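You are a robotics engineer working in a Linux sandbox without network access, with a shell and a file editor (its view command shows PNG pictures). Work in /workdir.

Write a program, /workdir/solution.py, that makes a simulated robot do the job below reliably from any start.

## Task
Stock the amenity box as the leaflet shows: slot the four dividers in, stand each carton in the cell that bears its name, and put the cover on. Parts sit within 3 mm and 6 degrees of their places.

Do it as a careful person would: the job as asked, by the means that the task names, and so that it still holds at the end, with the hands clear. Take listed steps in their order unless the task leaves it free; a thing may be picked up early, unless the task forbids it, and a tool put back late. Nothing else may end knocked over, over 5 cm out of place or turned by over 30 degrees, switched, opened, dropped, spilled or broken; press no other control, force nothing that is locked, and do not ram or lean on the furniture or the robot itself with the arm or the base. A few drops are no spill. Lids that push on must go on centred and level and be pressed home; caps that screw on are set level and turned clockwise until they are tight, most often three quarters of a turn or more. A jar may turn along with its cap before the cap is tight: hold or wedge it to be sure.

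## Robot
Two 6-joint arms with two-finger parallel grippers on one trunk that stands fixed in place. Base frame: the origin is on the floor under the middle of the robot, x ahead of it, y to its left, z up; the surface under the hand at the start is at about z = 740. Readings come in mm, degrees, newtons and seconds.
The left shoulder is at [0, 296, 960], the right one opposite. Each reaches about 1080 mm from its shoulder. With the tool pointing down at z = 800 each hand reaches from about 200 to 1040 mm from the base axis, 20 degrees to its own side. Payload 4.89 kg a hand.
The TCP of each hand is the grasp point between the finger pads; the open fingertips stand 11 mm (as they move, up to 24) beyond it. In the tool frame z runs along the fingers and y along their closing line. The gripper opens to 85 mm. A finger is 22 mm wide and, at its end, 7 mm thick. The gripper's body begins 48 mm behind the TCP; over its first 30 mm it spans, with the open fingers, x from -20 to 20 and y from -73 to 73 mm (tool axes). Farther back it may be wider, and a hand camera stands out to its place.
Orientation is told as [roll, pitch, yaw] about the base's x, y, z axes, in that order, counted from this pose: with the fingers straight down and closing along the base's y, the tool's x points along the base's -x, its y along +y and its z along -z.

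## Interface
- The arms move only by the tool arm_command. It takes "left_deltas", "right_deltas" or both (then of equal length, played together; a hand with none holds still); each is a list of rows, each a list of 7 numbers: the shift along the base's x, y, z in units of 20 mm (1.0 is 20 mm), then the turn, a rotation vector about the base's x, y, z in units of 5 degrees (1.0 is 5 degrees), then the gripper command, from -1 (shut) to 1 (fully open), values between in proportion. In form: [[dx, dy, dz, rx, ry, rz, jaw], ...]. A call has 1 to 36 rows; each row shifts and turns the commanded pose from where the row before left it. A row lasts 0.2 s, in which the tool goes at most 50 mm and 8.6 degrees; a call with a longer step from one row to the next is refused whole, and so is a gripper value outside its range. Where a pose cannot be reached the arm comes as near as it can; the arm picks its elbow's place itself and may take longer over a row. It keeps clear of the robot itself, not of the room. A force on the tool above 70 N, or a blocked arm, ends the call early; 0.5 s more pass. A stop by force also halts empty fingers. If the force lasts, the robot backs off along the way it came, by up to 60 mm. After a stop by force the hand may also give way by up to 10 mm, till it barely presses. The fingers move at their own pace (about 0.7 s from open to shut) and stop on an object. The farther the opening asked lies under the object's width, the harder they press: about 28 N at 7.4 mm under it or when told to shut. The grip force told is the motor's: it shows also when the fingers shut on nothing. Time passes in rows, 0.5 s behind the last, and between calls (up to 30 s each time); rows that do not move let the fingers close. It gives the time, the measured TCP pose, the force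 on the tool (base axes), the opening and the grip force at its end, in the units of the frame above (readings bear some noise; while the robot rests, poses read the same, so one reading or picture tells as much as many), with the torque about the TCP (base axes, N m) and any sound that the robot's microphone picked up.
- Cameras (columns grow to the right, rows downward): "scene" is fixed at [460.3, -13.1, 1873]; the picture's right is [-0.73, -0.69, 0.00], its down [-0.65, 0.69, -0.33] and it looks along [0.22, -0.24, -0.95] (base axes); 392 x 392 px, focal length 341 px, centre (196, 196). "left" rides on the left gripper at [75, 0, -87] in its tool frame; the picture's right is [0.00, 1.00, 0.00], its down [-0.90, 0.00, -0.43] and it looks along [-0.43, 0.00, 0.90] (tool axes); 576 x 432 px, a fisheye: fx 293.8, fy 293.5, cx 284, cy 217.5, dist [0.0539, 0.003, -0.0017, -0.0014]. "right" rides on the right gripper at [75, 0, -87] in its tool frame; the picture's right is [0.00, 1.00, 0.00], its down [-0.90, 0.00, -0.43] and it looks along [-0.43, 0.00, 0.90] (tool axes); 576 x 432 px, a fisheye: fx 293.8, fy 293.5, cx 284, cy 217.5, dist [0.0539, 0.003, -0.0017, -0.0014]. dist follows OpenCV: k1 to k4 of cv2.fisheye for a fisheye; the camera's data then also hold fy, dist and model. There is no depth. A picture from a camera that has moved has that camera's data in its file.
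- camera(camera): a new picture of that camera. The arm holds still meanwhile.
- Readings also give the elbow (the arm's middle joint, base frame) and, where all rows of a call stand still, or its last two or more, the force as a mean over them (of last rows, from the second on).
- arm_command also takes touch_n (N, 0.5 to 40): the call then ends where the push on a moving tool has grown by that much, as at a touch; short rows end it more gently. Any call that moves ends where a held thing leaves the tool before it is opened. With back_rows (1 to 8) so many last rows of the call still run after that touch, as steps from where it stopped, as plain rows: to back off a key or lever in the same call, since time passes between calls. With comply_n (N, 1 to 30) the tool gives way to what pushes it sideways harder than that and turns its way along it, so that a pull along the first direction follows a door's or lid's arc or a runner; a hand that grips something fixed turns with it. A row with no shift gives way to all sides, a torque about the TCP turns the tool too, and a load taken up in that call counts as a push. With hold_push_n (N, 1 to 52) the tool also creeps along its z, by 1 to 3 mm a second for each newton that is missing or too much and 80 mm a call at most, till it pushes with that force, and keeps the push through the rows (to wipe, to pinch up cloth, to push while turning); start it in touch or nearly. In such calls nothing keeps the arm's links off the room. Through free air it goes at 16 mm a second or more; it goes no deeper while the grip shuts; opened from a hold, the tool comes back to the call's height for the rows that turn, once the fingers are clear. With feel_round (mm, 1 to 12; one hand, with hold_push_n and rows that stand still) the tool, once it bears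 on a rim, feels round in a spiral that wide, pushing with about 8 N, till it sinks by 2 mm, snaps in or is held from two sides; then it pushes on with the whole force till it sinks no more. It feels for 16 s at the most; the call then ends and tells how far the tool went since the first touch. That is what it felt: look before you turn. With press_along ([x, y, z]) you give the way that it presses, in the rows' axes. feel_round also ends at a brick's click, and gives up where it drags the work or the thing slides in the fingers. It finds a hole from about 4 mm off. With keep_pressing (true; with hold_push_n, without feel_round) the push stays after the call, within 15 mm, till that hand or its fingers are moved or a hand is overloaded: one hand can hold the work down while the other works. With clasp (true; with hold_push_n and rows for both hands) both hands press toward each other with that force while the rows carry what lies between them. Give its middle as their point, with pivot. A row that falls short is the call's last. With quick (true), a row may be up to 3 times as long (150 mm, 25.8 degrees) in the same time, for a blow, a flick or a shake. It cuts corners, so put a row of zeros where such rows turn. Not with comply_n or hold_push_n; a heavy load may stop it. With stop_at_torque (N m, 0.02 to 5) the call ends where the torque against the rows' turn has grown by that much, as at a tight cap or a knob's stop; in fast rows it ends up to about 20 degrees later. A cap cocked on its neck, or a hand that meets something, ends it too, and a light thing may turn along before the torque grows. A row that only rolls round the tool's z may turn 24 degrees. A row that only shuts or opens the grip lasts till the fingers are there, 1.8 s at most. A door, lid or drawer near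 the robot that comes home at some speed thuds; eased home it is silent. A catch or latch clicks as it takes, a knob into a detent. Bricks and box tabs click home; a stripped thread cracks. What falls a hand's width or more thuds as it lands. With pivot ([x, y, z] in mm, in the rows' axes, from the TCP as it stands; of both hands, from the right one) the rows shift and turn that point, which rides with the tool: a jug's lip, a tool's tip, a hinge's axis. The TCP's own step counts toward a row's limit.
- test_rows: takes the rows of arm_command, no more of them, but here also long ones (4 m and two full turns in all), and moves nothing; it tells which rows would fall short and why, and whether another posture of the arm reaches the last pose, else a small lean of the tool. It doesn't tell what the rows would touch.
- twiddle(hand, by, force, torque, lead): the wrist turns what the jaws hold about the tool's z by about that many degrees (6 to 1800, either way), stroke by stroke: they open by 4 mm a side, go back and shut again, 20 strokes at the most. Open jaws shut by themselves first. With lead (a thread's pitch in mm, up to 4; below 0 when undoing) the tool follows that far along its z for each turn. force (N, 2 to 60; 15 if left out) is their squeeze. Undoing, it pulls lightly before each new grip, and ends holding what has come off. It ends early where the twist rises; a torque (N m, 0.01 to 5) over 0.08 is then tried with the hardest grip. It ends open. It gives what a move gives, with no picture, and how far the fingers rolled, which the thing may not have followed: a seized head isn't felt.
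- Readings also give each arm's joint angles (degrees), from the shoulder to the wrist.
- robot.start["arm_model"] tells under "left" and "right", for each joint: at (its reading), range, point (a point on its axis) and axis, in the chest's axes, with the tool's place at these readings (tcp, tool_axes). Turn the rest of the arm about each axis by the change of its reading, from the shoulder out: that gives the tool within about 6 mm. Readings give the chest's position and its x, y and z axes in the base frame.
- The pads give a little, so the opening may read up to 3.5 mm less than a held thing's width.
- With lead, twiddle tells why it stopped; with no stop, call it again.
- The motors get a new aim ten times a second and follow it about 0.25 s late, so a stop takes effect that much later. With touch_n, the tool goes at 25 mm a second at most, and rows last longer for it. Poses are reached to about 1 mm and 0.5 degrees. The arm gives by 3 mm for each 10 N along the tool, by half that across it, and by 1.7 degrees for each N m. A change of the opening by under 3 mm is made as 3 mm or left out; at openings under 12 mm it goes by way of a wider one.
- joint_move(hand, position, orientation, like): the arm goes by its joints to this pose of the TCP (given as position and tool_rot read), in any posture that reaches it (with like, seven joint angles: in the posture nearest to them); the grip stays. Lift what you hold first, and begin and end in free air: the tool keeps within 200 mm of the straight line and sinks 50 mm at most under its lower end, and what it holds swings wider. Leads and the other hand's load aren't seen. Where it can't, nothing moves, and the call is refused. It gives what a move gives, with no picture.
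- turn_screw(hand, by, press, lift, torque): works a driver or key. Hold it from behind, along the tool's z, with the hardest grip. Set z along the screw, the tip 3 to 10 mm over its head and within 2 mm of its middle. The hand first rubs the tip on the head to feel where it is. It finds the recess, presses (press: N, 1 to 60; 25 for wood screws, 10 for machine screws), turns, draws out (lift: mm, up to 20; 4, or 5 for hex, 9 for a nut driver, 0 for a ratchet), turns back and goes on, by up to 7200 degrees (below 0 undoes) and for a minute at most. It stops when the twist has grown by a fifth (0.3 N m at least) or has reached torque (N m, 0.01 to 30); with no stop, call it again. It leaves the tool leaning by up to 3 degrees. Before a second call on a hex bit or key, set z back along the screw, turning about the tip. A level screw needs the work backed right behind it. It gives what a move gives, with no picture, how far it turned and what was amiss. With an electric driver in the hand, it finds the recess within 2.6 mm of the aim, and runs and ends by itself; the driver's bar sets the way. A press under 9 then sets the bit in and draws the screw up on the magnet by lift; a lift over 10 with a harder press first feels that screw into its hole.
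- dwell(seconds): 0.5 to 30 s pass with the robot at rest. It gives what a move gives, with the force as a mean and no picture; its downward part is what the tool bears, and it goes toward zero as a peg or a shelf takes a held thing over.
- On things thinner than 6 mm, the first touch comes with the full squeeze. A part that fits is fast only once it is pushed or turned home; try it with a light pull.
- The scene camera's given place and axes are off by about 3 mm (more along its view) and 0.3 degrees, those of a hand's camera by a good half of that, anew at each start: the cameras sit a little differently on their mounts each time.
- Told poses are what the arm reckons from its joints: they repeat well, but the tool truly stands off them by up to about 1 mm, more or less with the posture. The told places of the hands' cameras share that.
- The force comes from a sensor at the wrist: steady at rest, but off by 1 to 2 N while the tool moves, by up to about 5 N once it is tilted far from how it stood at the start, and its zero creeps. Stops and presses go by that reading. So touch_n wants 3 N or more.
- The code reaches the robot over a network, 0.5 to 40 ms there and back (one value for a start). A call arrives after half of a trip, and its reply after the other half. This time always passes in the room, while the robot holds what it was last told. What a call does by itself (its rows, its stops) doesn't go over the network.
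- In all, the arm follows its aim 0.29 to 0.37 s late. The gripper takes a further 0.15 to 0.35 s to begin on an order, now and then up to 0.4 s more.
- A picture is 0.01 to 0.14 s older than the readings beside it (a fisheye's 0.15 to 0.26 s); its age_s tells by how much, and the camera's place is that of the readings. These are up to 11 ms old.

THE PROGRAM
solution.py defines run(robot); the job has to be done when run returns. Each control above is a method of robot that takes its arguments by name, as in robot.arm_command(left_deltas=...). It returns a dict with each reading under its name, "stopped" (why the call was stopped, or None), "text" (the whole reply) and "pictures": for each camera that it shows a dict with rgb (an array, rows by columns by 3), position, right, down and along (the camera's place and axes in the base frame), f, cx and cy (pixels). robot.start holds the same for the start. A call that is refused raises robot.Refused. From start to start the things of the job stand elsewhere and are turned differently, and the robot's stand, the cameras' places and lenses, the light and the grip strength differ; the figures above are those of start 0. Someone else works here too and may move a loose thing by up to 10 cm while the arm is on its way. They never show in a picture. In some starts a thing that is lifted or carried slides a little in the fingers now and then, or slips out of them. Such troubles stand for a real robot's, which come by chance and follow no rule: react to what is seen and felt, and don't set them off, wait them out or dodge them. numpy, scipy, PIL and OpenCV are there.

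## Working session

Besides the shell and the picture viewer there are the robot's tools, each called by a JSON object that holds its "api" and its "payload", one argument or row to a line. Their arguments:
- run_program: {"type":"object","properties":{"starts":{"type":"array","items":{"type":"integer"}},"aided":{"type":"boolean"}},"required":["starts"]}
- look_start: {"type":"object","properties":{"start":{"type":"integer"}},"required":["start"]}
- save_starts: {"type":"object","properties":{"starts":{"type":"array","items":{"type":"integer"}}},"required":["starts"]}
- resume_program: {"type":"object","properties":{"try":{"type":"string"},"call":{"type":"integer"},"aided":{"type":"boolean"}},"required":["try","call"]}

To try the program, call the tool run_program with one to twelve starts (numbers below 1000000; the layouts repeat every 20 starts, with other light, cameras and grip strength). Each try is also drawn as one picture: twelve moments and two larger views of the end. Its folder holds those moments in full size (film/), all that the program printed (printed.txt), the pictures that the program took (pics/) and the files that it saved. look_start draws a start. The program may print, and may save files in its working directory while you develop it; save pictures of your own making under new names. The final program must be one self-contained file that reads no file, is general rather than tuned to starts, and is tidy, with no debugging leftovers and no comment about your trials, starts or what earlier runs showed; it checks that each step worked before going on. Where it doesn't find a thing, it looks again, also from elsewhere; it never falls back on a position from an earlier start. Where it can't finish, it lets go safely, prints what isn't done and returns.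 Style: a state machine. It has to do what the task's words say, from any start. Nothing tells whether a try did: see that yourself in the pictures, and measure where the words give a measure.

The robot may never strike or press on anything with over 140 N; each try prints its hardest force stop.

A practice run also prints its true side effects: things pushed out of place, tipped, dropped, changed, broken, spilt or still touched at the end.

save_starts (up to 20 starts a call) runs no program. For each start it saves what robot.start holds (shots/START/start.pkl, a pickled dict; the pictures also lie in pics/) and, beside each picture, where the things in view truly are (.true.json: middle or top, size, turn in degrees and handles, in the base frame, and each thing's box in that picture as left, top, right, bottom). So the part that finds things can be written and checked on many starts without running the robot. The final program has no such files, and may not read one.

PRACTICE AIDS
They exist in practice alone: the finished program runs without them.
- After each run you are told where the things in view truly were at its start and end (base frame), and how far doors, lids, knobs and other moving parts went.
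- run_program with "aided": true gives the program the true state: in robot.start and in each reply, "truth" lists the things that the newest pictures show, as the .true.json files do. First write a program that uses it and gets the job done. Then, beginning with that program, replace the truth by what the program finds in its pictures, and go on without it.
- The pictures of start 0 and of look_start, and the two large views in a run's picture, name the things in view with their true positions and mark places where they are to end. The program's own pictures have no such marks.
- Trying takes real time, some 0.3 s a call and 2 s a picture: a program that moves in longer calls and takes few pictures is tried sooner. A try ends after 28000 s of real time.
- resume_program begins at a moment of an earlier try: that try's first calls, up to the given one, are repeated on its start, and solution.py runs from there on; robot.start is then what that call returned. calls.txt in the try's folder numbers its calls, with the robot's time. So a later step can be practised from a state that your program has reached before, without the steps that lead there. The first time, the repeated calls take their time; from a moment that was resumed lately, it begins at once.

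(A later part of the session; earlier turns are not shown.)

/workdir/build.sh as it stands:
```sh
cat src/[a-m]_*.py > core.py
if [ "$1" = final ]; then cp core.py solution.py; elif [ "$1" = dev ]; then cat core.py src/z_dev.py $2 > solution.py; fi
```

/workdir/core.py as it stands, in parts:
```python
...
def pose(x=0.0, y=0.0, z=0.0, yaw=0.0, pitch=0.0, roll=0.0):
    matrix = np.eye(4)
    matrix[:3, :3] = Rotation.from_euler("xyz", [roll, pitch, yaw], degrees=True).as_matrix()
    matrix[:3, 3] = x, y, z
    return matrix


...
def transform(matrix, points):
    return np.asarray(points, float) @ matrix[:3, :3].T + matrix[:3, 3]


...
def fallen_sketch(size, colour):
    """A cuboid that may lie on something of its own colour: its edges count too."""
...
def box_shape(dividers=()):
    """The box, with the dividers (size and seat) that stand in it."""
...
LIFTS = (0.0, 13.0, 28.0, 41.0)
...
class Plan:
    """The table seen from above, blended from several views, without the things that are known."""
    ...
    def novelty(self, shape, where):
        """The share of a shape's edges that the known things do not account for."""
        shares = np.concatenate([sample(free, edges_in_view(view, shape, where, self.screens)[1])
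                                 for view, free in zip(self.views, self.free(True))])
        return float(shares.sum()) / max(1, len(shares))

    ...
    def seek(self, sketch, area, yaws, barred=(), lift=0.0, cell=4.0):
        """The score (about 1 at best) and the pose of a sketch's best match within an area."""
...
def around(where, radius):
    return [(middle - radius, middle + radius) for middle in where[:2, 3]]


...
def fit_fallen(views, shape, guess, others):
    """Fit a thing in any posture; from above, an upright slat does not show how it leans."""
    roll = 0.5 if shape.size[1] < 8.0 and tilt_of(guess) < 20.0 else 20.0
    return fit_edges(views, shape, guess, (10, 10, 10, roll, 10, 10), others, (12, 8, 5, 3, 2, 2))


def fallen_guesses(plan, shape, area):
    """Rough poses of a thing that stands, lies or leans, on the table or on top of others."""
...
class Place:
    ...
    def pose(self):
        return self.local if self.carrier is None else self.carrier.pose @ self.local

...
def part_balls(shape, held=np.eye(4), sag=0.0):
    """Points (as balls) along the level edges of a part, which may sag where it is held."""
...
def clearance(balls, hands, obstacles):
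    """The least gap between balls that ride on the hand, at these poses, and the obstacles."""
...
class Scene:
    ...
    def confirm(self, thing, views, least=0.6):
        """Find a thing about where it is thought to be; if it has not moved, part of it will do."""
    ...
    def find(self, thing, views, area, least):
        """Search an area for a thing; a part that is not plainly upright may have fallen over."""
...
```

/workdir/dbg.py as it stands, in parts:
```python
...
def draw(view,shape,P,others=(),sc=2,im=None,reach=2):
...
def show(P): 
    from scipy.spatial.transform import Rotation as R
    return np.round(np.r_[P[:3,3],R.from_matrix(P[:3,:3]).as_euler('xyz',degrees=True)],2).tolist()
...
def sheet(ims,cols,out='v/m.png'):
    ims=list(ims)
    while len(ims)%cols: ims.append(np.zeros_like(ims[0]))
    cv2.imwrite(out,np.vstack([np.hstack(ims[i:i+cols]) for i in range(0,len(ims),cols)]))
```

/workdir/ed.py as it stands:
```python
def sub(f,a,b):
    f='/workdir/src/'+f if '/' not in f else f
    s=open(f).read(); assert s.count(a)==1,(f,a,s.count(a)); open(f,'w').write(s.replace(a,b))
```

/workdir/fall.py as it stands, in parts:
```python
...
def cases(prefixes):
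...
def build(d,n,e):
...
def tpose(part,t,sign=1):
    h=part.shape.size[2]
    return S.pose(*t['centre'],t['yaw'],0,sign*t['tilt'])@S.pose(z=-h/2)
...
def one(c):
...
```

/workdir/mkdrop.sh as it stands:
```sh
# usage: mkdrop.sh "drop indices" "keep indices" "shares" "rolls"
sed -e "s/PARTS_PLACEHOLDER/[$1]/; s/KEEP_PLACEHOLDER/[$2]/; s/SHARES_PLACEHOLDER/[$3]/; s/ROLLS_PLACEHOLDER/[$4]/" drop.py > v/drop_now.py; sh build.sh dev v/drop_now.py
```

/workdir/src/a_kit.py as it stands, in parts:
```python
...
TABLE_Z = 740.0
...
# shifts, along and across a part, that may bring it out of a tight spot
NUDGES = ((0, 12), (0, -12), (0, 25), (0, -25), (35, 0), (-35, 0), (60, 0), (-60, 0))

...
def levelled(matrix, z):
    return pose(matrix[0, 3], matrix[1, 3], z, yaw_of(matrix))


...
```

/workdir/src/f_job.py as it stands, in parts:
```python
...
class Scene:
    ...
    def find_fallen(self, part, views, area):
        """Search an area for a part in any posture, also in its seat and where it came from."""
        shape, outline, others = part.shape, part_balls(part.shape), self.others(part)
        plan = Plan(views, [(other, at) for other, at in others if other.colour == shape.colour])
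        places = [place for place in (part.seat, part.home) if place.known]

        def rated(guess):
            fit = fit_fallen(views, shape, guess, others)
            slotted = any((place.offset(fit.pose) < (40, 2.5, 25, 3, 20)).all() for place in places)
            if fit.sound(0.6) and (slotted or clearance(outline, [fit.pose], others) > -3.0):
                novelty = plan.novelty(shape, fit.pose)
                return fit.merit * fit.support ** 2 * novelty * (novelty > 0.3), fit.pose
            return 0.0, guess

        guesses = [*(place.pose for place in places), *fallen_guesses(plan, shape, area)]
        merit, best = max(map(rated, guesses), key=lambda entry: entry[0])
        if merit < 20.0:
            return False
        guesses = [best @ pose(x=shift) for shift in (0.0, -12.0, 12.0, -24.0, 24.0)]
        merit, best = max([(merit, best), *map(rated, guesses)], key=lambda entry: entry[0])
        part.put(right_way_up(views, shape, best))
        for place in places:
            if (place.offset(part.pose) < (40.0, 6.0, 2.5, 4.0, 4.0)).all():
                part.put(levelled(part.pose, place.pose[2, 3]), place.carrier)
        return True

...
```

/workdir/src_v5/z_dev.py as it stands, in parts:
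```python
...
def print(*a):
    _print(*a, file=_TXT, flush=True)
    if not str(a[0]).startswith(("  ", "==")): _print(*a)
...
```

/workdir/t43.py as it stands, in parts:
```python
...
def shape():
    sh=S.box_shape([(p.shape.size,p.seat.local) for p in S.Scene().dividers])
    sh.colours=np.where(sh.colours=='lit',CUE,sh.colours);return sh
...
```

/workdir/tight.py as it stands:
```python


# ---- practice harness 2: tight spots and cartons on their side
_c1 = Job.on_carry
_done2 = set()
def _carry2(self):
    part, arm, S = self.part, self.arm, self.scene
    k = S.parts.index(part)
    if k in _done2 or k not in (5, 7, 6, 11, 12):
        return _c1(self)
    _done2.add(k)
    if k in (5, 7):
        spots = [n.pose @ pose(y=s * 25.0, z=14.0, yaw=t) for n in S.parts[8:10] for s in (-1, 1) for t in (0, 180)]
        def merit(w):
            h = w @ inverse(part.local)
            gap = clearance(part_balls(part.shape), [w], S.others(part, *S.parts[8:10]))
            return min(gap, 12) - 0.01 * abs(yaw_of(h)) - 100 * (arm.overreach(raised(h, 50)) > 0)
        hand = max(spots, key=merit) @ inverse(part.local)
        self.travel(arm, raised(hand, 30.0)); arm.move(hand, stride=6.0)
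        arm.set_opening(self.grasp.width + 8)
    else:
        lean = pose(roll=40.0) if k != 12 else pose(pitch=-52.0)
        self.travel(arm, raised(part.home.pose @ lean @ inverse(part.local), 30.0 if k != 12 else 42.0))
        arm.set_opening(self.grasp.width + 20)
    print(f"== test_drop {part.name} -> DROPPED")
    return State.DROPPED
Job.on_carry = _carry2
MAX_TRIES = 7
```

```bash
cd /workdir && grep -v 'fit#' runs/036_start66/log.txt | sed -n '88,156p;428,470p' | cut -c1-220
```

```text
  l n5  -> 689.7 442.2 850.4 -16.8 0.1 6.1 F[-0.6, -0.5, 0.1] T[0.06, -0.08, -0.02] w4.7 g21.1 t82.1 
  l n4  -> 689.6 442.2 850.5 -16.8 0.1 6.1 F[-0.8, -0.4, 0.3] T[0.06, -0.11, -0.01] w34.8 g0.0 t83.8 
== test_drop second long divider share 0.1 roll 6 -> DROPPED
  l n5  -> 689.9 442.2 890.6 -16.8 0.1 6.1 F[-0.8, -0.8, 0.3] T[0.11, -0.12, -0.02] w34.8 g0.0 t85.4 
== on_dropped second long divider -> SEARCH
  l n6  -> 746.7 425.2 939.9 -0.1 0.0 -0.1 F[-0.3, -0.8, 0.3] T[0.1, -0.06, 0.0] w85.3 g0.0 t87.2 
  truth [([759.0, 75.0, 755.0], 102.0, 0), ([759.0, 397.0, 755.0], -16.0, 90), ([741.0, 71.0, 758.0], -78.0, 0)]
  look 10
  l n7  -> 687.8 515.7 939.5 -0.1 0.0 -0.1 F[-0.1, -0.4, 0.4] T[0.07, -0.04, 0.01] w85.3 g0.1 t89.2 
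  truth [([759.0, 75.0, 755.0], 102.0, 0), ([759.0, 397.0, 755.0], -16.0, 90), ([741.0, 71.0, 758.0], -78.0, 0)]
  look 11
  l n10  -> 687.1 335.5 939.8 -0.1 0.0 -0.1 F[-0.2, -0.5, 0.1] T[0.08, -0.03, 0.01] w85.3 g0.1 t91.8 
  truth [([759.0, 75.0, 755.0], 102.0, 0), ([759.0, 397.0, 755.0], -16.0, 90), ([741.0, 71.0, 758.0], -78.0, 0)]
  look 12
  l n9  -> 826.8 425.2 939.9 -0.1 0.0 -0.1 F[-1.0, -0.9, 0.2] T[0.12, -0.15, 0.01] w85.3 g0.0 t94.2 
  truth [([759.0, 75.0, 755.0], 102.0, 0), ([759.0, 397.0, 755.0], -16.0, 90), ([741.0, 71.0, 758.0], -78.0, 0)]
  look 13
  discover second long divider v[10, 11, 12, 13] False 
  find_fallen second long divider v[10, 11, 12, 13] True 762.3 407.6 753.8 163.9 -0.3 -91.3
  judge second long divider False [325.2, 56.4, 6.3, 61.9, 91.3] at 759.2 397.0 753.5 163.9 -0.3 -91.3
== on_search second long divider -> CHOOSE
== on_choose second long divider -> APPROACH
  plan (90.0, 'left', 0.0, 0.0, 0.0, 10.0, 7.0, 180.0, 0.0)
  l n8  -> 758.8 396.8 821.2 -15.9 0.1 -0.2 F[-0.1, -1.1, 0.7] T[0.18, -0.04, 0.01] w36.4 g0.1 t124.7 
  truth [([759.0, 75.0, 755.0], 102.0, 0), ([759.0, 397.0, 755.0], -16.0, 90), ([741.0, 71.0, 758.0], -78.0, 0)]
  look 14
  plan (90.0, 'left', 0.0, 0.0, 0.0, 10.0, 7.0, 180.0, 0.0)
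  l n4  -> 759.3 397.1 793.7 -15.9 0.1 -0.2 F[-0.2, -0.7, 1.2] T[0.11, -0.05, 0.02] w36.4 g0.2 t126.2 
  truth [([759.0, 75.0, 755.0], 102.0, 0), ([759.0, 397.0, 755.0], -16.0, 90), ([741.0, 71.0, 758.0], -78.0, 0)]
  look 15
== on_approach second long divider -> GRASP
  l n1  -> 759.6 395.9 793.7 -15.9 0.1 -0.2 F[-0.1, -0.5, 1.0] T[0.09, -0.03, 0.01] w36.4 g0.1 t127.0 
  l n12 {'touch_n': 6.0} -> 759.9 396.3 789.3 -15.9 0.1 -0.2 F[0.1, -0.2, 2.4] T[0.04, 0.03, 0.01] w36.4 g0.2 t128.6 STOP
  l n1  -> 759.7 396.2 790.3 -15.9 0.1 -0.2 F[-0.3, -0.5, 0.8] T[0.09, -0.07, 0.02] w36.4 g0.0 t129.4 
  l n4  -> 759.6 396.2 820.7 -15.9 0.0 -0.2 F[-0.5, -1.0, -0.1] T[0.15, -0.08, 0.01] w36.4 g0.0 t130.8 
== on_grasp second long divider -> SEARCH
  l n7  -> 752.6 407.0 939.7 0.1 0.0 -0.1 F[-0.5, -1.3, 0.7] T[0.19, -0.1, 0.0] w85.3 g0.1 t132.8 
  truth [([759.0, 75.0, 755.0], 102.0, 0), ([759.0, 397.0, 755.0], -16.0, 90), ([741.0, 71.0, 758.0], -78.0, 0)]
  look 16
  l n7  -> 692.9 497.1 939.7 0.1 0.0 -0.1 F[-0.2, -0.2, -0.6] T[0.04, -0.06, 0.02] w85.3 g0.0 t134.8 
  truth [([759.0, 75.0, 755.0], 102.0, 0), ([759.0, 397.0, 755.0], -16.0, 90), ([741.0, 71.0, 758.0], -78.0, 0)]
  look 17
  l n9  -> 692.8 317.3 939.8 0.1 0.0 -0.1 F[-0.7, -0.7, 0.5] T[0.11, -0.12, 0.0] w85.3 g0.1 t137.2 
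  truth [([759.0, 75.0, 755.0], 102.0, 0), ([759.0, 397.0, 755.0], -16.0, 90), ([741.0, 71.0, 758.0], -78.0, 0)]
  look 18
  l n9  -> 832.6 407.9 939.6 0.1 0.0 -0.1 F[0.1, -0.6, 0.7] T[0.09, -0.01, 0.01] w85.3 g0.0 t139.6 
  truth [([759.0, 75.0, 755.0], 102.0, 0), ([759.0, 397.0, 755.0], -16.0, 90), ([741.0, 71.0, 758.0], -78.0, 0)]
  look 19
  discover second long divider v[16, 17, 18, 19] False 
  find_fallen second long divider v[16, 17, 18, 19] True 762.6 407.7 754.6 164.0 -0.4 -92.9
  judge second long divider False [324.7, 56.5, 7.1, 61.9, 92.9] at 759.5 397.1 754.1 164.0 -0.4 -92.9
== on_search second long divider -> CHOOSE
== on_choose second long divider -> APPROACH
  plan (90.0, 'left', 0.0, 0.0, 0.0, 10.0, 7.0, 180.0, 0.0)
  l n8  -> 759.7 397.7 821.9 -16.0 0.5 -0.3 F[-0.5, -0.8, 0.4] T[0.12, -0.09, 0.01] w36.4 g0.0 t166.9 
  truth [([759.0, 75.0, 755.0], 102.0, 0), ([759.0, 397.0, 755.0], -16.0, 90), ([741.0, 71.0, 758.0], -78.0, 0)]
  look 20
  plan (90.0, 'left', 0.0, 0.0, 0.0, 10.0, 7.0, 180.0, 0.0)
  l n4  -> 760.2 396.8 794.1 -16.0 0.3 -0.1 F[-0.3, 0.2, 1.3] T[-0.04, -0.06, 0.02] w36.4 g0.1 t168.3 
  truth [([759.0, 75.0, 755.0], 102.0, 0), ([759.0, 397.0, 755.0], -16.0, 90), ([741.0, 71.0, 758.0], -78.0, 0)]
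  look 21
== on_approach second long divider -> GRASP
  l n1  -> 760.2 396.8 794.1 -16.0 0.3 -0.1 F[-0.4, 0.1, 1.3] T[-0.01, -0.08, 0.02] w36.4 g0.0 t169.1 
  l n12 {'touch_n': 6.0} -> 760.3 396.8 788.9 -16.0 0.3 -0.1 F[-0.7, -0.4, 1.7] T[0.01, -0.1, 0.01] w36.9 g0.1 t170.8 STOP
  l n1  -> 760.1 396.9 789.9 -16.0 0.3 -0.1 F[-1.3, -0.4, 0.3] T[0.06, -0.21, 0.01] w36.9 g0.0 t171.6 
  l n4  -> 760.0 396.8 820.5 -16.0 0.3 -0.1 F[-0.6, -0.9, -0.1] T[0.13, -0.11, -0.01] w36.9 g0.1 t173.0 
== on_grasp second long divider -> SEARCH
  l n8  -> 753.3 407.3 940.0 -0.1 0.1 -0.1 F[-0.3, 0.1, 0.8] T[-0.02, -0.08, 0.01] w85.3 g0.0 t175.2 
  truth [([759.0, 75.0, 755.0], 102.0, 0), ([759.0, 397.0, 755.0], -16.0, 90), ([741.0, 71.0, 758.0], -78.0, 0)]
  discover cotton buds carton v[64, 65, 66, 67] True 765.2 -209.0 740.0 46.7 0.0 0.0
  judge cotton buds carton False [157.8, 53.4, 7.5, 55.3, 0.0] at 765.2 -209.0 757.0 46.7 0.0 0.0
== on_search cotton buds carton -> CHOOSE
== on_choose cotton buds carton -> APPROACH
  plan None
== on_approach cotton buds carton -> NUDGE
  plan None
  plan None
  plan None
  plan None
== on_nudge cotton buds carton -> SEARCH
  r n6  -> 755.1 -209.7 939.9 0.0 0.1 0.0 F[0.6, 0.2, 0.2] T[0.0, 0.1, 0.0] w84.8 g0.1 t552.5 
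  truth [([758.0, 74.0, 755.0], 102.0, 0), ([765.0, -209.0, 757.0], -133.0, 0)]
  look 68
  r n7  -> 694.7 -119.5 939.7 0.1 0.1 -0.0 F[-0.3, -0.5, 0.0] T[0.08, -0.04, 0.0] w84.8 g0.0 t554.5 
  truth [([758.0, 74.0, 755.0], 102.0, 0), ([765.0, -209.0, 757.0], -133.0, 0)]
  look 69
  r n9  -> 695.3 -299.4 939.3 0.0 0.1 0.0 F[0.0, 0.2, 0.7] T[-0.02, 0.02, 0.01] w84.8 g0.0 t556.9 
  truth [([758.0, 74.0, 755.0], 102.0, 0), ([765.0, -209.0, 757.0], -133.0, 0)]
  look 70
  r n9  -> 834.4 -209.3 939.5 0.1 0.1 -0.0 F[-0.1, -0.2, 0.4] T[0.02, -0.01, 0.0] w84.8 g0.0 t559.3 
  truth [([758.0, 74.0, 755.0], 102.0, 0), ([765.0, -209.0, 757.0], -133.0, 0)]
  look 71
  discover cotton buds carton v[68, 69, 70, 71] True 765.2 -209.1 740.0 46.9 0.0 0.0
  judge cotton buds carton False [157.4, 53.2, 7.5, 55.2, 0.0] at 765.2 -209.1 757.0 46.9 0.0 0.0
== on_search cotton buds carton -> CHOOSE
== on_choose cotton buds carton -> APPROACH
  plan None
== on_approach cotton buds carton -> NUDGE
  plan None
  plan None
  plan None
  plan None
== on_nudge cotton buds carton -> SEARCH
  r n6  -> 755.0 -209.3 939.8 0.0 0.1 0.0 F[0.5, -0.3, 0.4] T[0.05, 0.08, 0.0] w84.8 g0.1 t578.7 
  truth [([758.0, 74.0, 755.0], 102.0, 0), ([765.0, -209.0, 757.0], -133.0, 0)]
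  look 72
  r n7  -> 695.2 -119.3 939.6 0.1 0.1 -0.0 F[0.3, -0.5, 0.5] T[0.09, 0.06, 0.01] w84.8 g0.1 t580.7 
  truth [([758.0, 74.0, 755.0], 102.0, 0), ([765.0, -209.0, 757.0], -133.0, 0)]
  look 73
  r n9  -> 694.5 -299.4 939.9 0.0 0.1 0.0 F[0.3, 0.4, 0.4] T[-0.04, 0.06, 0.0] w84.8 g0.1 t583.1 
  truth [([758.0, 74.0, 755.0], 102.0, 0), ([765.0, -209.0, 757.0], -133.0, 0)]
  look 74
```

```bash
cd /workdir && grep -v 'fit#' runs/036_start43/log.txt | grep -n -A42 'test_drop first short' | grep -v '^.*  [lr] n' | cut -c1-240 | head -40
```

```text
184:== test_drop first short divider share 0.9 roll 0 -> DROPPED
186-== on_dropped first short divider -> SEARCH
189-  truth [([590.0, -48.0, 755.0], -90.0, 0), ([497.0, 218.0, 756.0], -2.0, 0), ([580.0, 27.0, 780.0], 0.0, 0)]
190-  look 21
192-  truth [([590.0, -48.0, 755.0], -90.0, 0), ([497.0, 218.0, 756.0], -2.0, 0), ([580.0, 27.0, 780.0], 0.0, 0)]
193-  look 22
195-  truth [([590.0, -48.0, 755.0], -90.0, 0), ([497.0, 218.0, 756.0], -2.0, 0), ([580.0, 27.0, 780.0], 0.0, 0)]
196-  look 23
198-  truth [([590.0, -48.0, 755.0], -90.0, 0), ([497.0, 218.0, 756.0], -2.0, 0), ([580.0, 27.0, 780.0], 0.0, 0)]
199-  look 24
200-  discover first short divider v[21, 22, 23, 24] False 
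201-  find_fallen first short divider v[21, 22, 23, 24] False 
204-  truth [([590.0, -48.0, 755.0], -90.0, 0), ([497.0, 218.0, 756.0], -2.0, 0), ([580.0, 27.0, 780.0], 0.0, 0)]
205-  look 25
207-  truth [([590.0, -48.0, 755.0], -90.0, 0), ([497.0, 218.0, 756.0], -2.0, 0), ([580.0, 27.0, 780.0], 0.0, 0)]
208-  look 26
211-  truth [([590.0, -48.0, 755.0], -90.0, 0), ([497.0, 218.0, 756.0], -2.0, 0), ([580.0, 27.0, 780.0], 0.0, 0)]
212-  look 27
214-  truth [([590.0, -48.0, 755.0], -90.0, 0), ([497.0, 218.0, 756.0], -2.0, 0), ([580.0, 27.0, 780.0], 0.0, 0)]
215-  look 28
216-  discover first short divider v[25, 26, 27, 28] False 
217-  find_fallen first short divider v[25, 26, 27, 28] False 
220-  truth [([590.0, -48.0, 755.0], -90.0, 0), ([497.0, 218.0, 756.0], -2.0, 0), ([580.0, 27.0, 780.0], 0.0, 0)]
221-  look 29
223-  truth [([590.0, -48.0, 755.0], -90.0, 0), ([497.0, 218.0, 756.0], -2.0, 0), ([580.0, 27.0, 780.0], 0.0, 0)]
224-  look 30
```

```bash
cd /workdir && cat fall.py; cat dbg.py; ls runs/036_start43/pics/*.png | sed -n '22,32p'
```

```text
# offline replay of the searches in logged runs
from dbg import *
import sys,time
def cases(prefixes):
    for d in sorted(sum([glob.glob('runs/'+a+'*') for a in prefixes],[])):
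        R=Run(d);seen=set()
        for e in R.log:
            if e[0]!='scene' or e[4] is None: continue
            n=e[1]
            if n+3 not in R.looks or any(R.looks[k][3]<80 for k in range(n,n+4)): continue
            if (e[4],) in seen and not os.environ.get("ALL"): continue
            seen.add((e[4],))
            yield d,n,e
def build(d,n,e):
    R=Run(d);Z=S.Scene();things=(Z.leaflet,Z.box,Z.stand,*Z.parts)
    for t,(P,c,seated,home) in zip(things,e[3]):
        if P is not None: t.put(P,{'box':Z.box,'stand':Z.stand}.get(c))
        if t in Z.parts:
            t.seated=seated and c=='box'
            if home is not None and t not in Z.dividers: t.home.put(home)
    Z.box.shape=S.box_shape([(x.shape.size,x.seat.local) for x in Z.dividers if x.seated])
    part=Z.parts[e[4]];V=[R.view(k) for k in range(n,n+4)]
    key=' '.join(part.name.split()[-2:])
    T={tuple(t['centre']):t for k in range(n,n+4) for t in R.truth.get(k,[]) if key in t['name']}
    oth=[S.transform(o.pose,(0,0,o.shape.size[2]/2)) for o in Z.parts if o is not part and o.known and key in o.name]
    T=[t for t in T.values() if all(np.linalg.norm(o-t['centre'])>7 for o in oth)]
    t=min(T,key=lambda t:np.hypot(*(part.pose[:2,3]-t['centre'][:2]))) if T else None
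    return R,Z,part,V,t
def tpose(part,t,sign=1):
    h=part.shape.size[2]
    return S.pose(*t['centre'],t['yaw'],0,sign*t['tilt'])@S.pose(z=-h/2)
def ARMS(d):
    k=int(d.split('start')[1]);k=k if os.path.isdir(f'shots/{k}') else k%20
    class Rb: start=pickle.load(open(f'shots/{k}/start.pkl','rb'))
    return [S.Arm(Rb,'left'),S.Arm(Rb,'right')]
def one(c):
    R,Z,part,V,t=build(*c);t0=time.time();S.DEBUG=[None]
    ok=Z.find(part,V,S.around(part.pose,150.),0.75)
    mid=S.transform(part.pose,(0,0,part.shape.size[2]/2))
    err=np.linalg.norm(mid-t['centre']) if t else -1
    ex=''
    if ok and not part.seated:
        arms=ARMS(c[0]);t1=time.time();g=S.plan_grasp(arms,part,Z.others(part))
        ex=f'{g and (g.face,g.way.arm.side,*g.way[1:])}'
        if g is None: n=S.plan_nudge(arms,part,Z.others(part));ex+=f' nudge {n and n[2][:2,3].round(0)}'
        ex+=f' {t1-t0:.0f}+{time.time()-t1:.0f}s'
    return f"{c[0][5:]} v{c[1]} {part.name[:12]:12} true {t and (t['centre'],t['yaw'],t['tilt'])} -> {'none' if not ok else 'err %.1f tilt %.0f'%(err,S.tilt_of(part.pose))} {ex}".replace('.0,',',').replace('.0]',']')
if __name__=='__main__':
    from multiprocessing import Pool
    for r in Pool(2).imap(one,list(cases(sys.argv[1:]))): print(r,flush=True)
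import numpy as np, cv2, json, core as S
from cam import load
def handof(c):
    H=np.eye(4);H[:3,:3]=S.Rotation.from_matrix(np.array([c['right'],c['down'],c['along']]).T@S.CAMERA_AXES).as_matrix()
    H[:3,3]=c['position']-H[:3,:3]@S.CAMERA_PLACE;return H
def mkview(f,w=85.2,grey=None):
    c=load(f)
    if 'dist' in c: c['dist']=np.array(c['dist'])
    v=S.View(c,handof(c),w,grey,np.zeros(3)); v.rgb=c['rgb']; return v
def draw(view,shape,P,others=(),sc=2,im=None,reach=2):
    if im is None: im=cv2.resize(view.rgb[:,:,::-1],None,fx=sc,fy=sc,interpolation=cv2.INTER_CUBIC)
    pts,px,n,col=S.edges_in_view(view,shape,P,others)
    if len(pts)<1: return im
    miss,w=S.match_edges(view,px,n,col,reach)
    for p,m,ww in zip(px,miss,w):
        c=(0,255,0) if abs(m)<1 and ww>0.2 else ((0,0,255) if ww>0.2 else (255,0,255))
        q=(p+0.5)*sc-0.5
        cv2.circle(im,(int(round(q[0]*16)),int(round(q[1]*16))),12,c,-1,cv2.LINE_AA,4)
    return im
def show(P): 
    from scipy.spatial.transform import Rotation as R
    return np.round(np.r_[P[:3,3],R.from_matrix(P[:3,:3]).as_euler('xyz',degrees=True)],2).tolist()
import pickle,glob,os
class Run:
    def __init__(s,d):
        d=sorted(glob.glob('runs/'+d+'*'))[-1] if not os.path.isdir(d) else d
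        s.d=d;s.log=pickle.load(open(d+'/log.pkl','rb'))
        s.files=[f for f in sorted(glob.glob(d+'/pics/*.png'),key=lambda f:int(os.path.basename(f).split('_')[0])) if not os.path.basename(f).startswith('000')]
        s.looks={e[1]:e for e in s.log if e[0]=='look'}
        s.truth={e[1]:e[2] for e in s.log if e[0]=='truth'}
    def view(s,n):
        e=s.looks[n];c=load(s.files[n]);c['dist']=np.array(c['dist'])
        m=[x for x in s.looks.values() if x[2]==e[2]][-1][5]
        v=S.View(c,e[6] if len(e)>6 else handof(c),e[3],e[4],m);v.rgb=c['rgb'];v.n=n;return v
    def fit(s,k):
        _,vs,size,col,guess,lee,oth,reaches,P,sup=s.log[k]
        size=tuple(float(x) for x in size)
        sh=(S.box_shape() if size[0]>333 else S.cover_shape() if size[0]==137 else S.stand_shape() if size[0]==90 else S.divider_shape(size) if size[1]==5 else S.carton_shape(size,col.split()[0]))
        O=[]
        for b,p,*c in oth:
            o=S.Shape((0,0,0),c[0] if c else ('x' if abs(np.ptp(b[0][:,2])-34)<.1 else 'wood'));o.blocks=list(b);O.append((o,p))
        return [s.view(n) for n in vs],sh,guess,lee,O,reaches,P
    def drawfit(s,k,sc=1.5,refit=False):
        V,sh,g,lee,O,re,P=s.fit(k)
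        if refit: P=S.fit_edges(V,sh,g,lee,O,re).pose
        im=draw(V[0],sh,P,O,sc);cv2.putText(im,f'{s.d[5:]} fit{k} v{V[0].n}',(5,15),0,.5,(0,255,255),1);return im
def sheet(ims,cols,out='v/m.png'):
    ims=list(ims)
    while len(ims)%cols: ims.append(np.zeros_like(ims[0]))
    cv2.imwrite(out,np.vstack([np.hstack(ims[i:i+cols]) for i in range(0,len(ims),cols)]))
runs/036_start43/pics/107_right.png
runs/036_start43/pics/111_left.png
runs/036_start43/pics/113_left.png
runs/036_start43/pics/125_right.png
runs/036_start43/pics/127_right.png
runs/036_start43/pics/129_right.png
runs/036_start43/pics/131_right.png
runs/036_start43/pics/135_left.png
runs/036_start43/pics/137_left.png
runs/036_start43/pics/140_right.png
runs/036_start43/pics/143_right.png
```

```bash
cd /workdir && sh build.sh none && cat > t54.py <<'E'
from fall import *
c=[c for c in cases(['036_start43']) if c[1]==21][0]
R,Z,part,V,t=build(*c)
P=tpose(part,t)
others=Z.others(part)
fit=S.fit_fallen(V,part.shape,P,others)
plan=S.Plan(V,[(o,a) for o,a in others if o.colour=='wood'])
print(show(fit.pose),fit.support,fit.count,plan.novelty(part.shape,fit.pose),S.clearance(S.part_balls(part.shape),[fit.pose],others))
G=list(S.fallen_guesses(plan,part.shape,S.around(part.pose,150.)))
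for g in G[::5]: print(show(g))
sheet([draw(v,part.shape,fit.pose,others,1.3) for v in V],2)
E
python t54.py
```

```text
[578.01, 26.31, 769.45, 0.01, 0.15, -0.38] 0.984 369 0.4817682291666667 -0.12160766580086602
[529.21, 58.49, 740.0, 0.0, 0.0, 97.0]
[571.21, 25.49, 740.0, 0.0, 0.0, 2.0]
[653.21, -17.51, 740.0, 0.0, 0.0, 89.0]
[643.21, -66.51, 753.0, 0.0, 0.0, 89.0]
[643.21, -0.51, 753.0, 0.0, 0.0, 91.0]
[642.21, -21.51, 753.0, 0.0, 0.0, 90.0]
[577.21, 25.49, 768.0, 0.0, 0.0, -1.0]
[631.21, -62.51, 768.0, 0.0, 0.0, 89.0]
[600.21, 39.49, 768.0, 0.0, 0.0, 87.0]
[518.21, 36.49, 781.0, 0.0, 0.0, 92.0]
[571.21, 28.49, 781.0, 0.0, 0.0, 171.0]
[517.21, 9.49, 781.0, 0.0, 0.0, 89.0]
[511.21, 60.3, 742.5, 90.0, 0.0, 91.0]
[514.27, 36.34, 742.5, 90.0, 0.0, 96.0]
[510.21, 17.49, 742.5, 90.0, 0.0, 90.0]
[517.24, 15.72, 755.5, 90.0, -0.0, 94.0]
[521.25, -5.47, 755.5, 90.0, 0.0, 95.0]
[515.27, 39.34, 755.5, 90.0, 0.0, 96.0]
[516.21, 45.49, 770.5, 90.0, 0.0, 90.0]
[516.21, 11.49, 770.5, 90.0, 0.0, 90.0]
[516.21, -8.51, 770.5, 90.0, 0.0, 90.0]
[513.21, 34.49, 783.5, 90.0, 0.0, 90.0]
[549.4, 21.49, 783.5, 90.0, 0.0, -179.0]
[518.22, 11.11, 783.5, 90.0, 0.0, 92.0]
```

View /workdir/v/m.png

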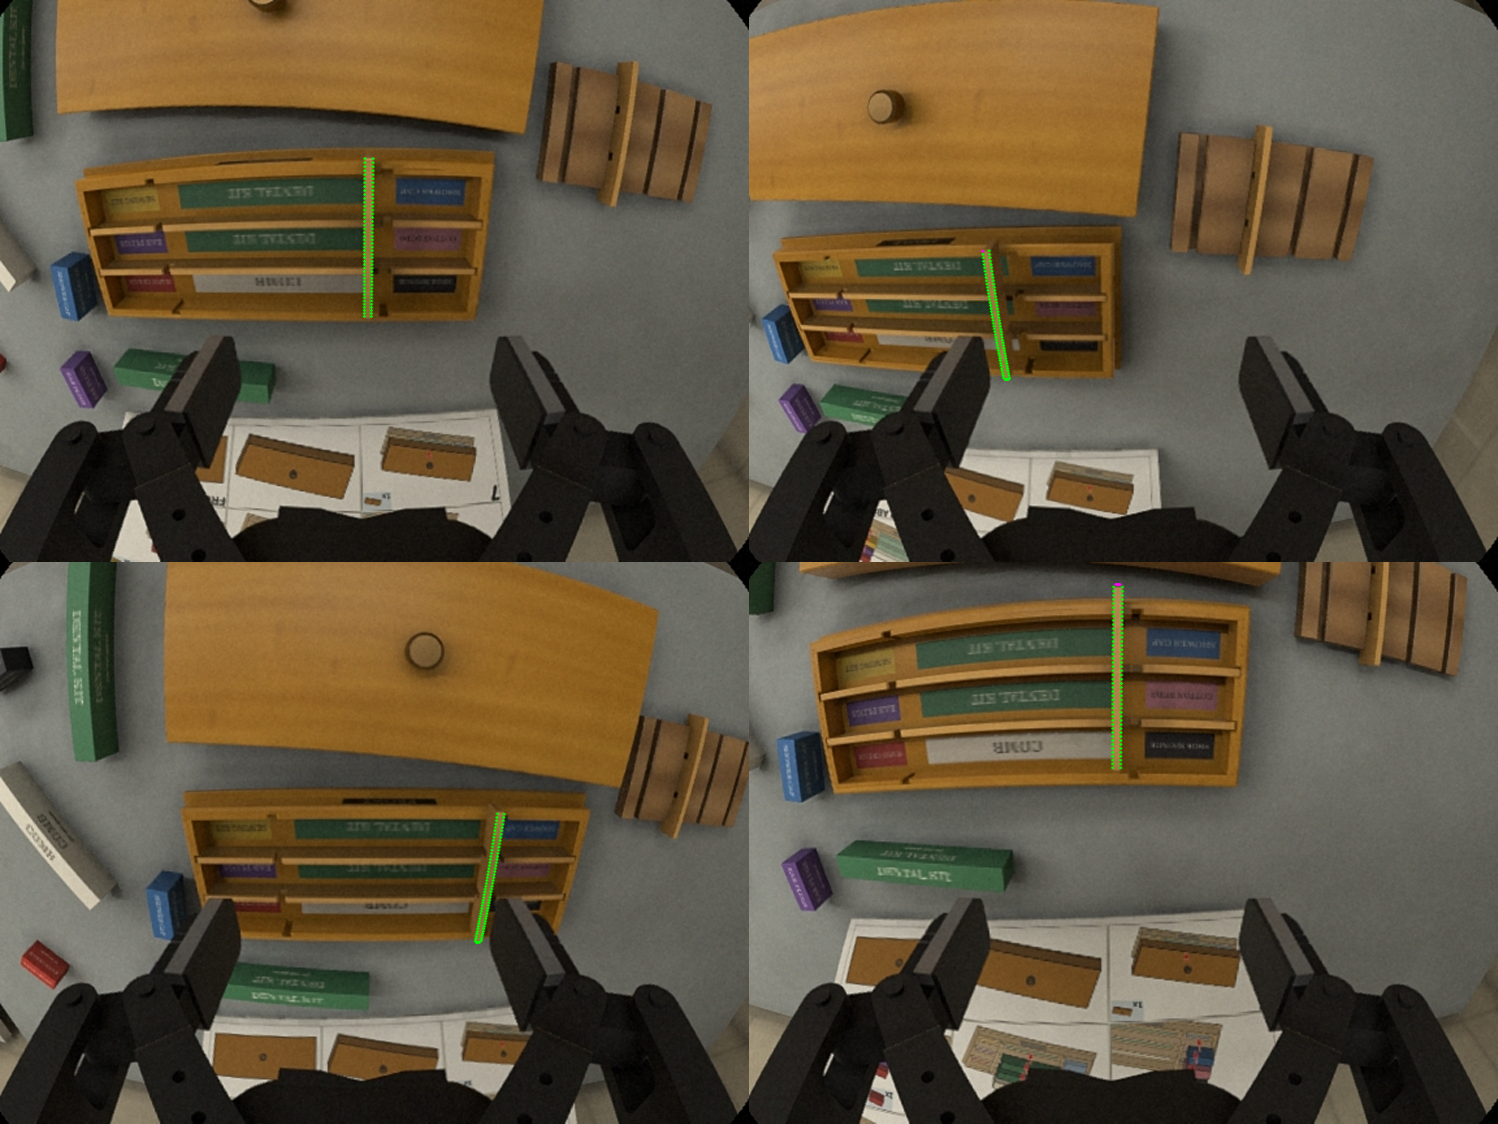

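```bash
cd /workdir && cat >> t54.py <<'E'
for g in G[30:35]:
    fit=S.fit_fallen(V,part.shape,g,others)
    print(show(fit.pose),round(fit.support,2),fit.count,round(plan.novelty(part.shape,fit.pose),2),round(S.clearance(S.part_balls(part.shape),[fit.pose],others),1))
print(one(c))
E
python t54.py | tail -6; cmp runs/036_start43/solution.py solution.py; grep -n "def find_fallen" -A12 runs/036_start43/solution.py | tail -8; grep 'fit#' runs/036_start43/log.txt | grep 'v\[21, 22' | head
```

```text
[577.62, 26.31, 769.48, 0.0, 0.01, -0.38] 0.98 369 0.48 -0.0
[572.63, 27.47, 769.57, 2.97, 0.01, -0.36] 0.94 348 0.5 -0.1
[572.72, 24.8, 769.53, -3.99, -0.09, -0.36] 0.94 348 0.5 -0.2
[577.96, 26.28, 769.48, -0.08, 0.21, -0.39] 0.98 369 0.48 -0.1
[577.72, 26.33, 769.46, 0.09, -0.13, -0.38] 0.98 369 0.48 -0.1
036_start43 v21 first short  true ([580, 27, 780], 0, 0) -> err 1.7 tilt 0 (0, 'left', 0, 0, 0, 10, 7, 0, 0.0) 11+0s
1363-
1364-        def rated(guess):
1365-            fit = fit_fallen(views, shape, guess, others)
1366-            slotted = any((place.offset(fit.pose) < (40, 2.5, 25, 3, 20)).all() for place in places)
1367-            if fit.sound(0.6) and (slotted or clearance(outline, [fit.pose], others) > -3.0):
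1368-                novelty = plan.novelty(shape, fit.pose)
1369-                return fit.merit * fit.support ** 2 * novelty * (novelty > 0.3), fit.pose
1370-            return 0.0, guess
  fit#133 v[21, 22, 23, 24] 334 wood sup 0.83 n4773 at 589.7 -48.2 738.8 -90.0 -0.0 -0.2 d [1.0, -0.3, -1.2, -0.2, -0.0, -0.0] sx 0.07
  fit#134 v[21, 22, 23, 24] 334 wood sup 0.83 n4773 at 589.7 -48.2 738.8 -90.0 -0.0 -0.2 d [1.0, -0.3, -1.2, -0.2, -0.0, -0.0] sx 0.07
  fit#135 v[21, 22, 23, 24] 334 wood sup 0.83 n4774 at 589.7 -48.2 738.8 -90.0 -0.0 -0.2 d [1.0, -9.3, -1.2, -0.2, -0.0, -0.0] sx 0.07
  fit#136 v[21, 22, 23, 24] 334 wood sup 0.83 n4775 at 589.7 -48.2 738.8 -90.0 -0.0 -0.2 d [1.0, 8.7, -1.2, -0.2, -0.0, -0.0] sx 0.07
  fit#137 v[21, 22, 23, 24] 334 wood sup 0.83 n4769 at 589.7 -48.2 738.8 -90.0 -0.0 -0.2 d [-8.0, -0.3, -1.2, -0.2, -0.0, -0.0] sx 0.07
  fit#138 v[21, 22, 23, 24] 334 wood sup 0.83 n4774 at 589.7 -48.2 738.8 -90.0 -0.0 -0.2 d [10.0, -0.3, -1.2, -0.2, -0.0, -0.0] sx 0.07
```

```bash
cd /workdir && cat drop.py | head -60; cat > t55.py <<'E'
from fall import *
c=[c for c in cases(['036_start43']) if c[1]==21][0]
R,Z,part,V,t=build(*c)
for tt,(P,cc,seated,home) in zip((Z.leaflet,Z.box,Z.stand,*Z.parts),c[2][3]):
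    print(tt.name,cc,seated,P is not None and show(P))
E
python t55.py
```

```text
# ---- practice harness: let go of parts on purpose to exercise the recovery
_DROP = dict(parts=PARTS_PLACEHOLDER)
_done = set()
_c0 = Job.on_carry
def _carry(self):
    part, arm = self.part, self.arm
    k = self.scene.parts.index(part)
    if k in _done or k not in _DROP["parts"]:
        return _c0(self)
    _done.add(k)
    rng = np.random.default_rng(int(abs(self.robot.start["left_position"][0]) * 1000 + self.scene.box.pose[0, 3]) + k)
    goal = self.hand_at(at_height(part.show, part.hover))
    share = rng.choice(SHARES_PLACEHOLDER)
    legs = between(arm.aim, goal, 5.0, 2.0)
    spot = legs[int(share * (len(legs) - 1))]
    roll = rng.choice(ROLLS_PLACEHOLDER) if part is not self.scene.cover else 0
    self.travel(arm, raised(spot, 15.0 if roll else 0.0) @ pose(roll=roll))
    arm.set_opening(self.grasp.width + 30)
    print(f"== test_drop {part.name} share {share} roll {roll} -> DROPPED")
    return State.DROPPED
Job.on_carry = _carry
_ch0 = Job.on_choose
def _choose(self):
    for k, p in enumerate(self.scene.parts):
        if k not in KEEP_PLACEHOLDER: p.seated = True; p.doubted = False
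    return _ch0(self)
Job.on_choose = _choose
_fi0 = Job.on_finish
def _finish(self):
    if self.part is not None and not self.part.seated:
        print(f"== test_skip {self.part.name} -> FAILED")
        self.part.seated = True
        return State.CHOOSE
    return _fi0(self)
Job.on_finish = _finish
_ob0 = Scene.over_box
MAX_TRIES = 5
leaflet None False [788.0, -51.0, 740.0, 0.0, 0.0, 3.0]
box None False [590.02, -47.19, 740.0, 0.0, 0.0, -89.97]
stand None False [497.58, 238.87, 740.0, 0.0, 0.0, -1.8]
first long divider box True [608.28, -47.18, 747.5, 0.0, 0.0, -90.01]
second long divider box True [572.03, -47.21, 747.5, 0.0, 0.0, -89.99]
first short divider None False [579.21, 26.49, 740.0, 0.0, 0.0, -0.4]
second short divider stand True [496.92, 217.88, 745.0, 0.0, 0.0, -1.8]
shoe sponge carton None False [393.05, -389.48, 740.0, 0.0, 0.0, 103.41]
cotton buds carton None False [359.3, -480.8, 740.0, 0.0, 0.0, 3.65]
shower cap carton None False [625.95, -251.26, 740.0, 0.0, 0.0, 171.29]
comb carton None False [552.23, -367.96, 740.0, 0.0, 0.0, 33.44]
dental kit carton None False [402.87, -278.79, 740.0, 0.0, 0.0, 174.06]
dental kit carton None False [721.33, -143.81, 740.0, 0.0, 0.0, 86.38]
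hand cream carton None False [731.7, -474.53, 740.0, 0.0, 0.0, 49.91]
ear plugs carton None False [741.76, -289.54, 740.0, 0.0, 0.0, 2.11]
sewing kit carton None False [437.53, -519.21, 740.0, 0.0, 0.0, 77.29]
cover None True [420.77, -32.89, 740.0, 0.0, 0.0, 174.76]
```

```bash
cd /workdir && cat > t55.py <<'E'
from fall import *
c=[c for c in cases(['036_start43']) if c[1]==21][0]
R,Z,part,V,t=build(*c)
Z.dividers[3].seated=True
Z.box.shape=S.box_shape([(x.shape.size,x.seat.local) for x in Z.dividers if x.seated])
for v in V:
    e=R.looks[v.n]; print(e[5], v.eye-S.transform(v.hand,S.CAMERA_PLACE+e[5]))
    v.eye=S.transform(v.hand,S.CAMERA_PLACE+e[5])
ff=S.fit_fallen
def f(*a):
    r=ff(*a)
    if r.support>.8 and r.count>200:
        plan=S.Plan(V,[(o,a) for o,a in Z.others(part) if o.colour=='wood'])
        print(show(r.pose),round(r.support,2),r.count,round(plan.novelty(part.shape,r.pose),2),round(S.clearance(S.part_balls(part.shape),[r.pose],Z.others(part)),1))
    return r
S.fit_fallen=f
print(Z.find(part,V,S.around(part.pose,150.),0.75),show(part.pose))
E
python t55.py | cut -c1-150 | tail -22
```

```text
[0.39239379 1.50116569 0.07222476] [-0.32650496  0.02932748  0.533712  ]
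[0.39239379 1.50116569 0.07222476] [-0.32650496  0.02932748  0.533712  ]
[0.39239379 1.50116569 0.07222476] [-0.32650496  0.02932748  0.533712  ]
[0.39239379 1.50116569 0.07222476] [-0.32650496  0.02932748  0.533712  ]
[523.37, -26.95, 743.44, 35.98, 0.35, 90.09] 0.81 207 0.09 -2.6
False [579.21, 26.49, 740.0, 0.0, 0.0, -0.4]
```

```bash
cd /workdir && cat > t55.py <<'E'
from fall import *
c=[c for c in cases(['036_start43']) if c[1]==21][0]
for mount,seat in ((1,0),(0,1)):
    R,Z,part,V,t=build(*c)
    if seat:
        Z.dividers[3].seated=True
        Z.box.shape=S.box_shape([(x.shape.size,x.seat.local) for x in Z.dividers if x.seated])
    if mount:
      for v in V:
        v.eye=S.transform(v.hand,S.CAMERA_PLACE+R.looks[v.n][5])
    Z.confirm(Z.box,V)
    plan=S.Plan(V,[(o,a) for o,a in Z.others(part) if o.colour=='wood'])
    sk=S.fallen_sketch(np.array(part.shape.size),'wood');barred=[]
    for k in range(5):
        sc,w=plan.seek(sk,S.around(part.pose,150.),np.arange(0,180,5.),barred,28.,2.)
        barred.append((w[:2,3],20.));print(mount,seat,round(sc,2),show(w))
    print('at truth',plan.seek(sk,S.around(S.pose(578,26.3),3.),np.arange(-5,6,5.),[],28.,2.)[0],plan.seek(sk,S.around(S.pose(578,26.3),3.),np.arange(-5,6,5.),[],29.5,2.)[0])
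E
python t55.py | cut -c1-150 | tail -22
```

```text
1 0 1.58 [599.21, 40.49, 768.0, 0.0, 0.0, 87.0]
1 0 1.53 [630.21, -48.51, 768.0, 0.0, 0.0, 89.0]
1 0 1.5 [631.21, -3.51, 768.0, 0.0, 0.0, 90.0]
1 0 1.57 [577.21, 25.49, 768.0, 0.0, 0.0, -2.0]
1 0 1.4 [598.21, 16.49, 768.0, 0.0, 0.0, 85.0]
at truth 1.6866950988769531 1.6664764881134033
0 1 1.58 [599.21, 39.49, 768.0, 0.0, 0.0, 87.0]
0 1 1.56 [577.21, 25.49, 768.0, 0.0, 0.0, 0.0]
0 1 1.51 [630.21, -78.51, 768.0, 0.0, 0.0, 89.0]
0 1 1.57 [631.21, -23.51, 768.0, 0.0, 0.0, 88.0]
0 1 1.55 [630.21, -104.51, 768.0, 0.0, 0.0, 91.0]
at truth 1.642716407775879 1.6749849319458008
```

```bash
cd /workdir && cp -r src src_v6 && python - <<'E'
from ed import sub
sub('a_kit.py','NUDGES = ((0, 12), (0, -12), (0, 25), (0, -25), (35, 0), (-35, 0), (60, 0), (-60, 0))',
'''NUDGES = ((0, 12), (0, -12), (0, 25), (0, -25), (35, 0), (-35, 0), (60, 0), (-60, 0),
          (90, 0), (-90, 0), (120, 0), (-120, 0))''')
sub('f_job.py','''        """Search an area for a part in any posture, also in its seat and where it came from."""''',
'''        """Search an area for a part in any posture, also at its seat, its home and its last place."""''')
sub('f_job.py','''        guesses = [*(place.pose for place in places), *fallen_guesses(plan, shape, area)]
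''','''        guesses = [*(place.pose for place in places), *fallen_guesses(plan, shape, area)]
        guesses += [levelled(part.pose, TABLE_Z + lift) for lift in LIFTS if part.known]
''')
E
awk 'length>100 {print FILENAME": "FNR}' src/[a-f]*.py
```

```text
src/f_job.py: 147
```

```bash
cd /workdir && python - <<'E'
from ed import sub
sub('f_job.py','''also at its seat, its home and its last place."""''','''also at its seat, home and last place."""''')
E
awk 'length>100 {print FILENAME": "FNR}' src/[a-f]*.py; sh build.sh none; cat > t55.py <<'E'
from fall import *
c=[c for c in cases(['036_start43']) if c[1]==21][0]
R,Z,part,V,t=build(*c)
Z.dividers[3].seated=True
Z.box.shape=S.box_shape([(x.shape.size,x.seat.local) for x in Z.dividers if x.seated])
for v in V: v.eye=S.transform(v.hand,S.CAMERA_PLACE+R.looks[v.n][5])
print(Z.find(part,V,S.around(part.pose,150.),0.75),show(part.pose))
for c in cases(['036_start66','036_start74']):
    if c[2][2].startswith('cotton'): print(one(c))
E
python t55.py
```

```text
True [578.8, 26.27, 768.89, 0.01, 0.24, -0.39]
036_start66 v64 cotton buds  true ([765, -209, 757], -133, 0) -> err 0.2 tilt 0 None nudge [-41. -44.] 1+14s
036_start74 v43 cotton buds  true ([906, -202, 757], -125, 0) -> err 0.6 tilt 0 None nudge [52. 73.] 1+17s
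```

```bash
cd /workdir && sh mkdrop.sh "" "0,1,2,3,5" "0.5" "0" && cat tight.py >> solution.py && python -c "import ast;ast.parse(open('solution.py').read())"
```

```text
(no output)
```

{"api": "run_program", "payload": {
  "starts": [74,66],
  "aided": true
}}

```text
start 74: the program ran to its end; ended at 385 s after 168 calls; force stops 0; side effects: none; picture: runs/037_start74/film.png
truly, at the start (base frame, mm): amenity box middle [709.0, 85.0, 755.0], turned 105.0 degrees; long divider middle [658.0, 493.0, 756.0], turned -11.0 degrees; short divider middle [641.0, 410.0, 756.0], turned -11.0 degrees; long divider middle [650.0, 452.0, 756.0], turned -11.0 degrees; short divider middle [633.0, 369.0, 756.0], turned -11.0 degrees; shower cap carton middle [772.0, -338.0, 757.0], turned 171.0 degrees; cotton buds carton middle [752.0, -203.0, 757.0], turned 82.0 degrees; shoe sponge carton middle [484.0, -341.0, 757.0], turned 9.0 degrees; dental kit carton middle [603.0, -209.0, 757.0], turned -68.0 degrees; dental kit carton middle [885.0, -188.0, 757.0], turned -126.0 degrees; comb carton middle [696.0, -210.0, 757.0], turned -92.0 degrees; sewing kit carton middle [678.0, -421.0, 757.0], turned -99.0 degrees; ear plugs carton middle [462.0, -149.0, 757.0], turned -43.0 degrees; hand cream carton middle [537.0, -433.0, 757.0], turned 98.0 degrees; bamboo cover middle [491.0, 149.0, 771.0], turned -88.0 degrees; divider stand middle [646.0, 431.0, 746.0], turned -101.0 degrees
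truly, at the end (base frame, mm): amenity box middle [708.0, 87.0, 755.0], turned 105.0 degrees; long divider middle [725.0, 91.0, 758.0], turned -75.0 degrees; short divider middle [686.0, 171.0, 758.0], turned 15.0 degrees; long divider middle [690.0, 82.0, 758.0], turned -75.0 degrees; short divider middle [729.0, 3.0, 758.0], turned 15.0 degrees; shower cap carton middle [772.0, -338.0, 757.0], turned 171.0 degrees; cotton buds carton middle [738.0, -29.0, 764.0], turned 104.0 degrees; shoe sponge carton middle [484.0, -341.0, 757.0], turned 9.0 degrees; dental kit carton middle [603.0, -209.0, 757.0], turned -68.0 degrees; dental kit carton middle [885.0, -188.0, 757.0], turned -126.0 degrees; comb carton middle [696.0, -210.0, 757.0], turned -92.0 degrees; sewing kit carton middle [678.0, -421.0, 757.0], turned -99.0 degrees; ear plugs carton middle [462.0, -149.0, 757.0], turned -43.0 degrees; hand cream carton middle [537.0, -433.0, 757.0], turned 98.0 degrees; bamboo cover middle [491.0, 149.0, 771.0], turned -88.0 degrees; divider stand middle [646.0, 431.0, 746.0], turned -101.0 degrees
The box is stocked and covered.

start 66: the program ran to its end; ended at 288 s after 146 calls; force stops 0; side effects: none; picture: runs/037_start66/film.png
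truly, at the start (base frame, mm): amenity box middle [759.0, 74.0, 755.0], turned 102.0 degrees; long divider middle [754.0, 466.0, 756.0], turned -9.0 degrees; short divider middle [740.0, 383.0, 756.0], turned -9.0 degrees; long divider middle [747.0, 424.0, 756.0], turned -9.0 degrees; short divider middle [733.0, 341.0, 756.0], turned -9.0 degrees; shower cap carton middle [662.0, -397.0, 757.0], turned 125.0 degrees; cotton buds carton middle [522.0, -452.0, 757.0], turned -111.0 degrees; shoe sponge carton middle [512.0, -304.0, 757.0], turned 21.0 degrees; dental kit carton middle [968.0, -210.0, 757.0], turned -104.0 degrees; dental kit carton middle [748.0, -190.0, 757.0], turned 47.0 degrees; comb carton middle [754.0, -387.0, 757.0], turned -69.0 degrees; sewing kit carton middle [595.0, -138.0, 757.0], turned -164.0 degrees; ear plugs carton middle [600.0, -326.0, 757.0], turned -78.0 degrees; hand cream carton middle [604.0, -205.0, 757.0], turned 39.0 degrees; bamboo cover middle [543.0, 89.0, 771.0], turned -89.0 degrees; divider stand middle [743.0, 404.0, 746.0], turned -99.0 degrees
truly, at the end (base frame, mm): amenity box middle [757.0, 75.0, 755.0], turned 102.0 degrees; long divider middle [775.0, 79.0, 758.0], turned -78.0 degrees; short divider middle [739.0, 160.0, 758.0], turned 12.0 degrees; long divider middle [739.0, 71.0, 758.0], turned -78.0 degrees; short divider middle [776.0, -9.0, 758.0], turned 12.0 degrees; shower cap carton middle [662.0, -397.0, 757.0], turned 125.0 degrees; cotton buds carton middle [782.0, -43.0, 764.0], turned 102.0 degrees; shoe sponge carton middle [512.0, -304.0, 757.0], turned 21.0 degrees; dental kit carton middle [968.0, -210.0, 757.0], turned -104.0 degrees; dental kit carton middle [748.0, -190.0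, 757.0], turned 47.0 degrees; comb carton middle [754.0, -387.0, 757.0], turned -69.0 degrees; sewing kit carton middle [595.0, -138.0, 757.0], turned -164.0 degrees; ear plugs carton middle [600.0, -326.0, 757.0], turned -78.0 degrees; hand cream carton middle [604.0, -205.0, 757.0], turned 39.0 degrees; bamboo cover middle [543.0, 89.0, 771.0], turned -89.0 degrees; divider stand middle [743.0, 403.0, 746.0], turned -99.0 degrees
The box is stocked and covered.
```

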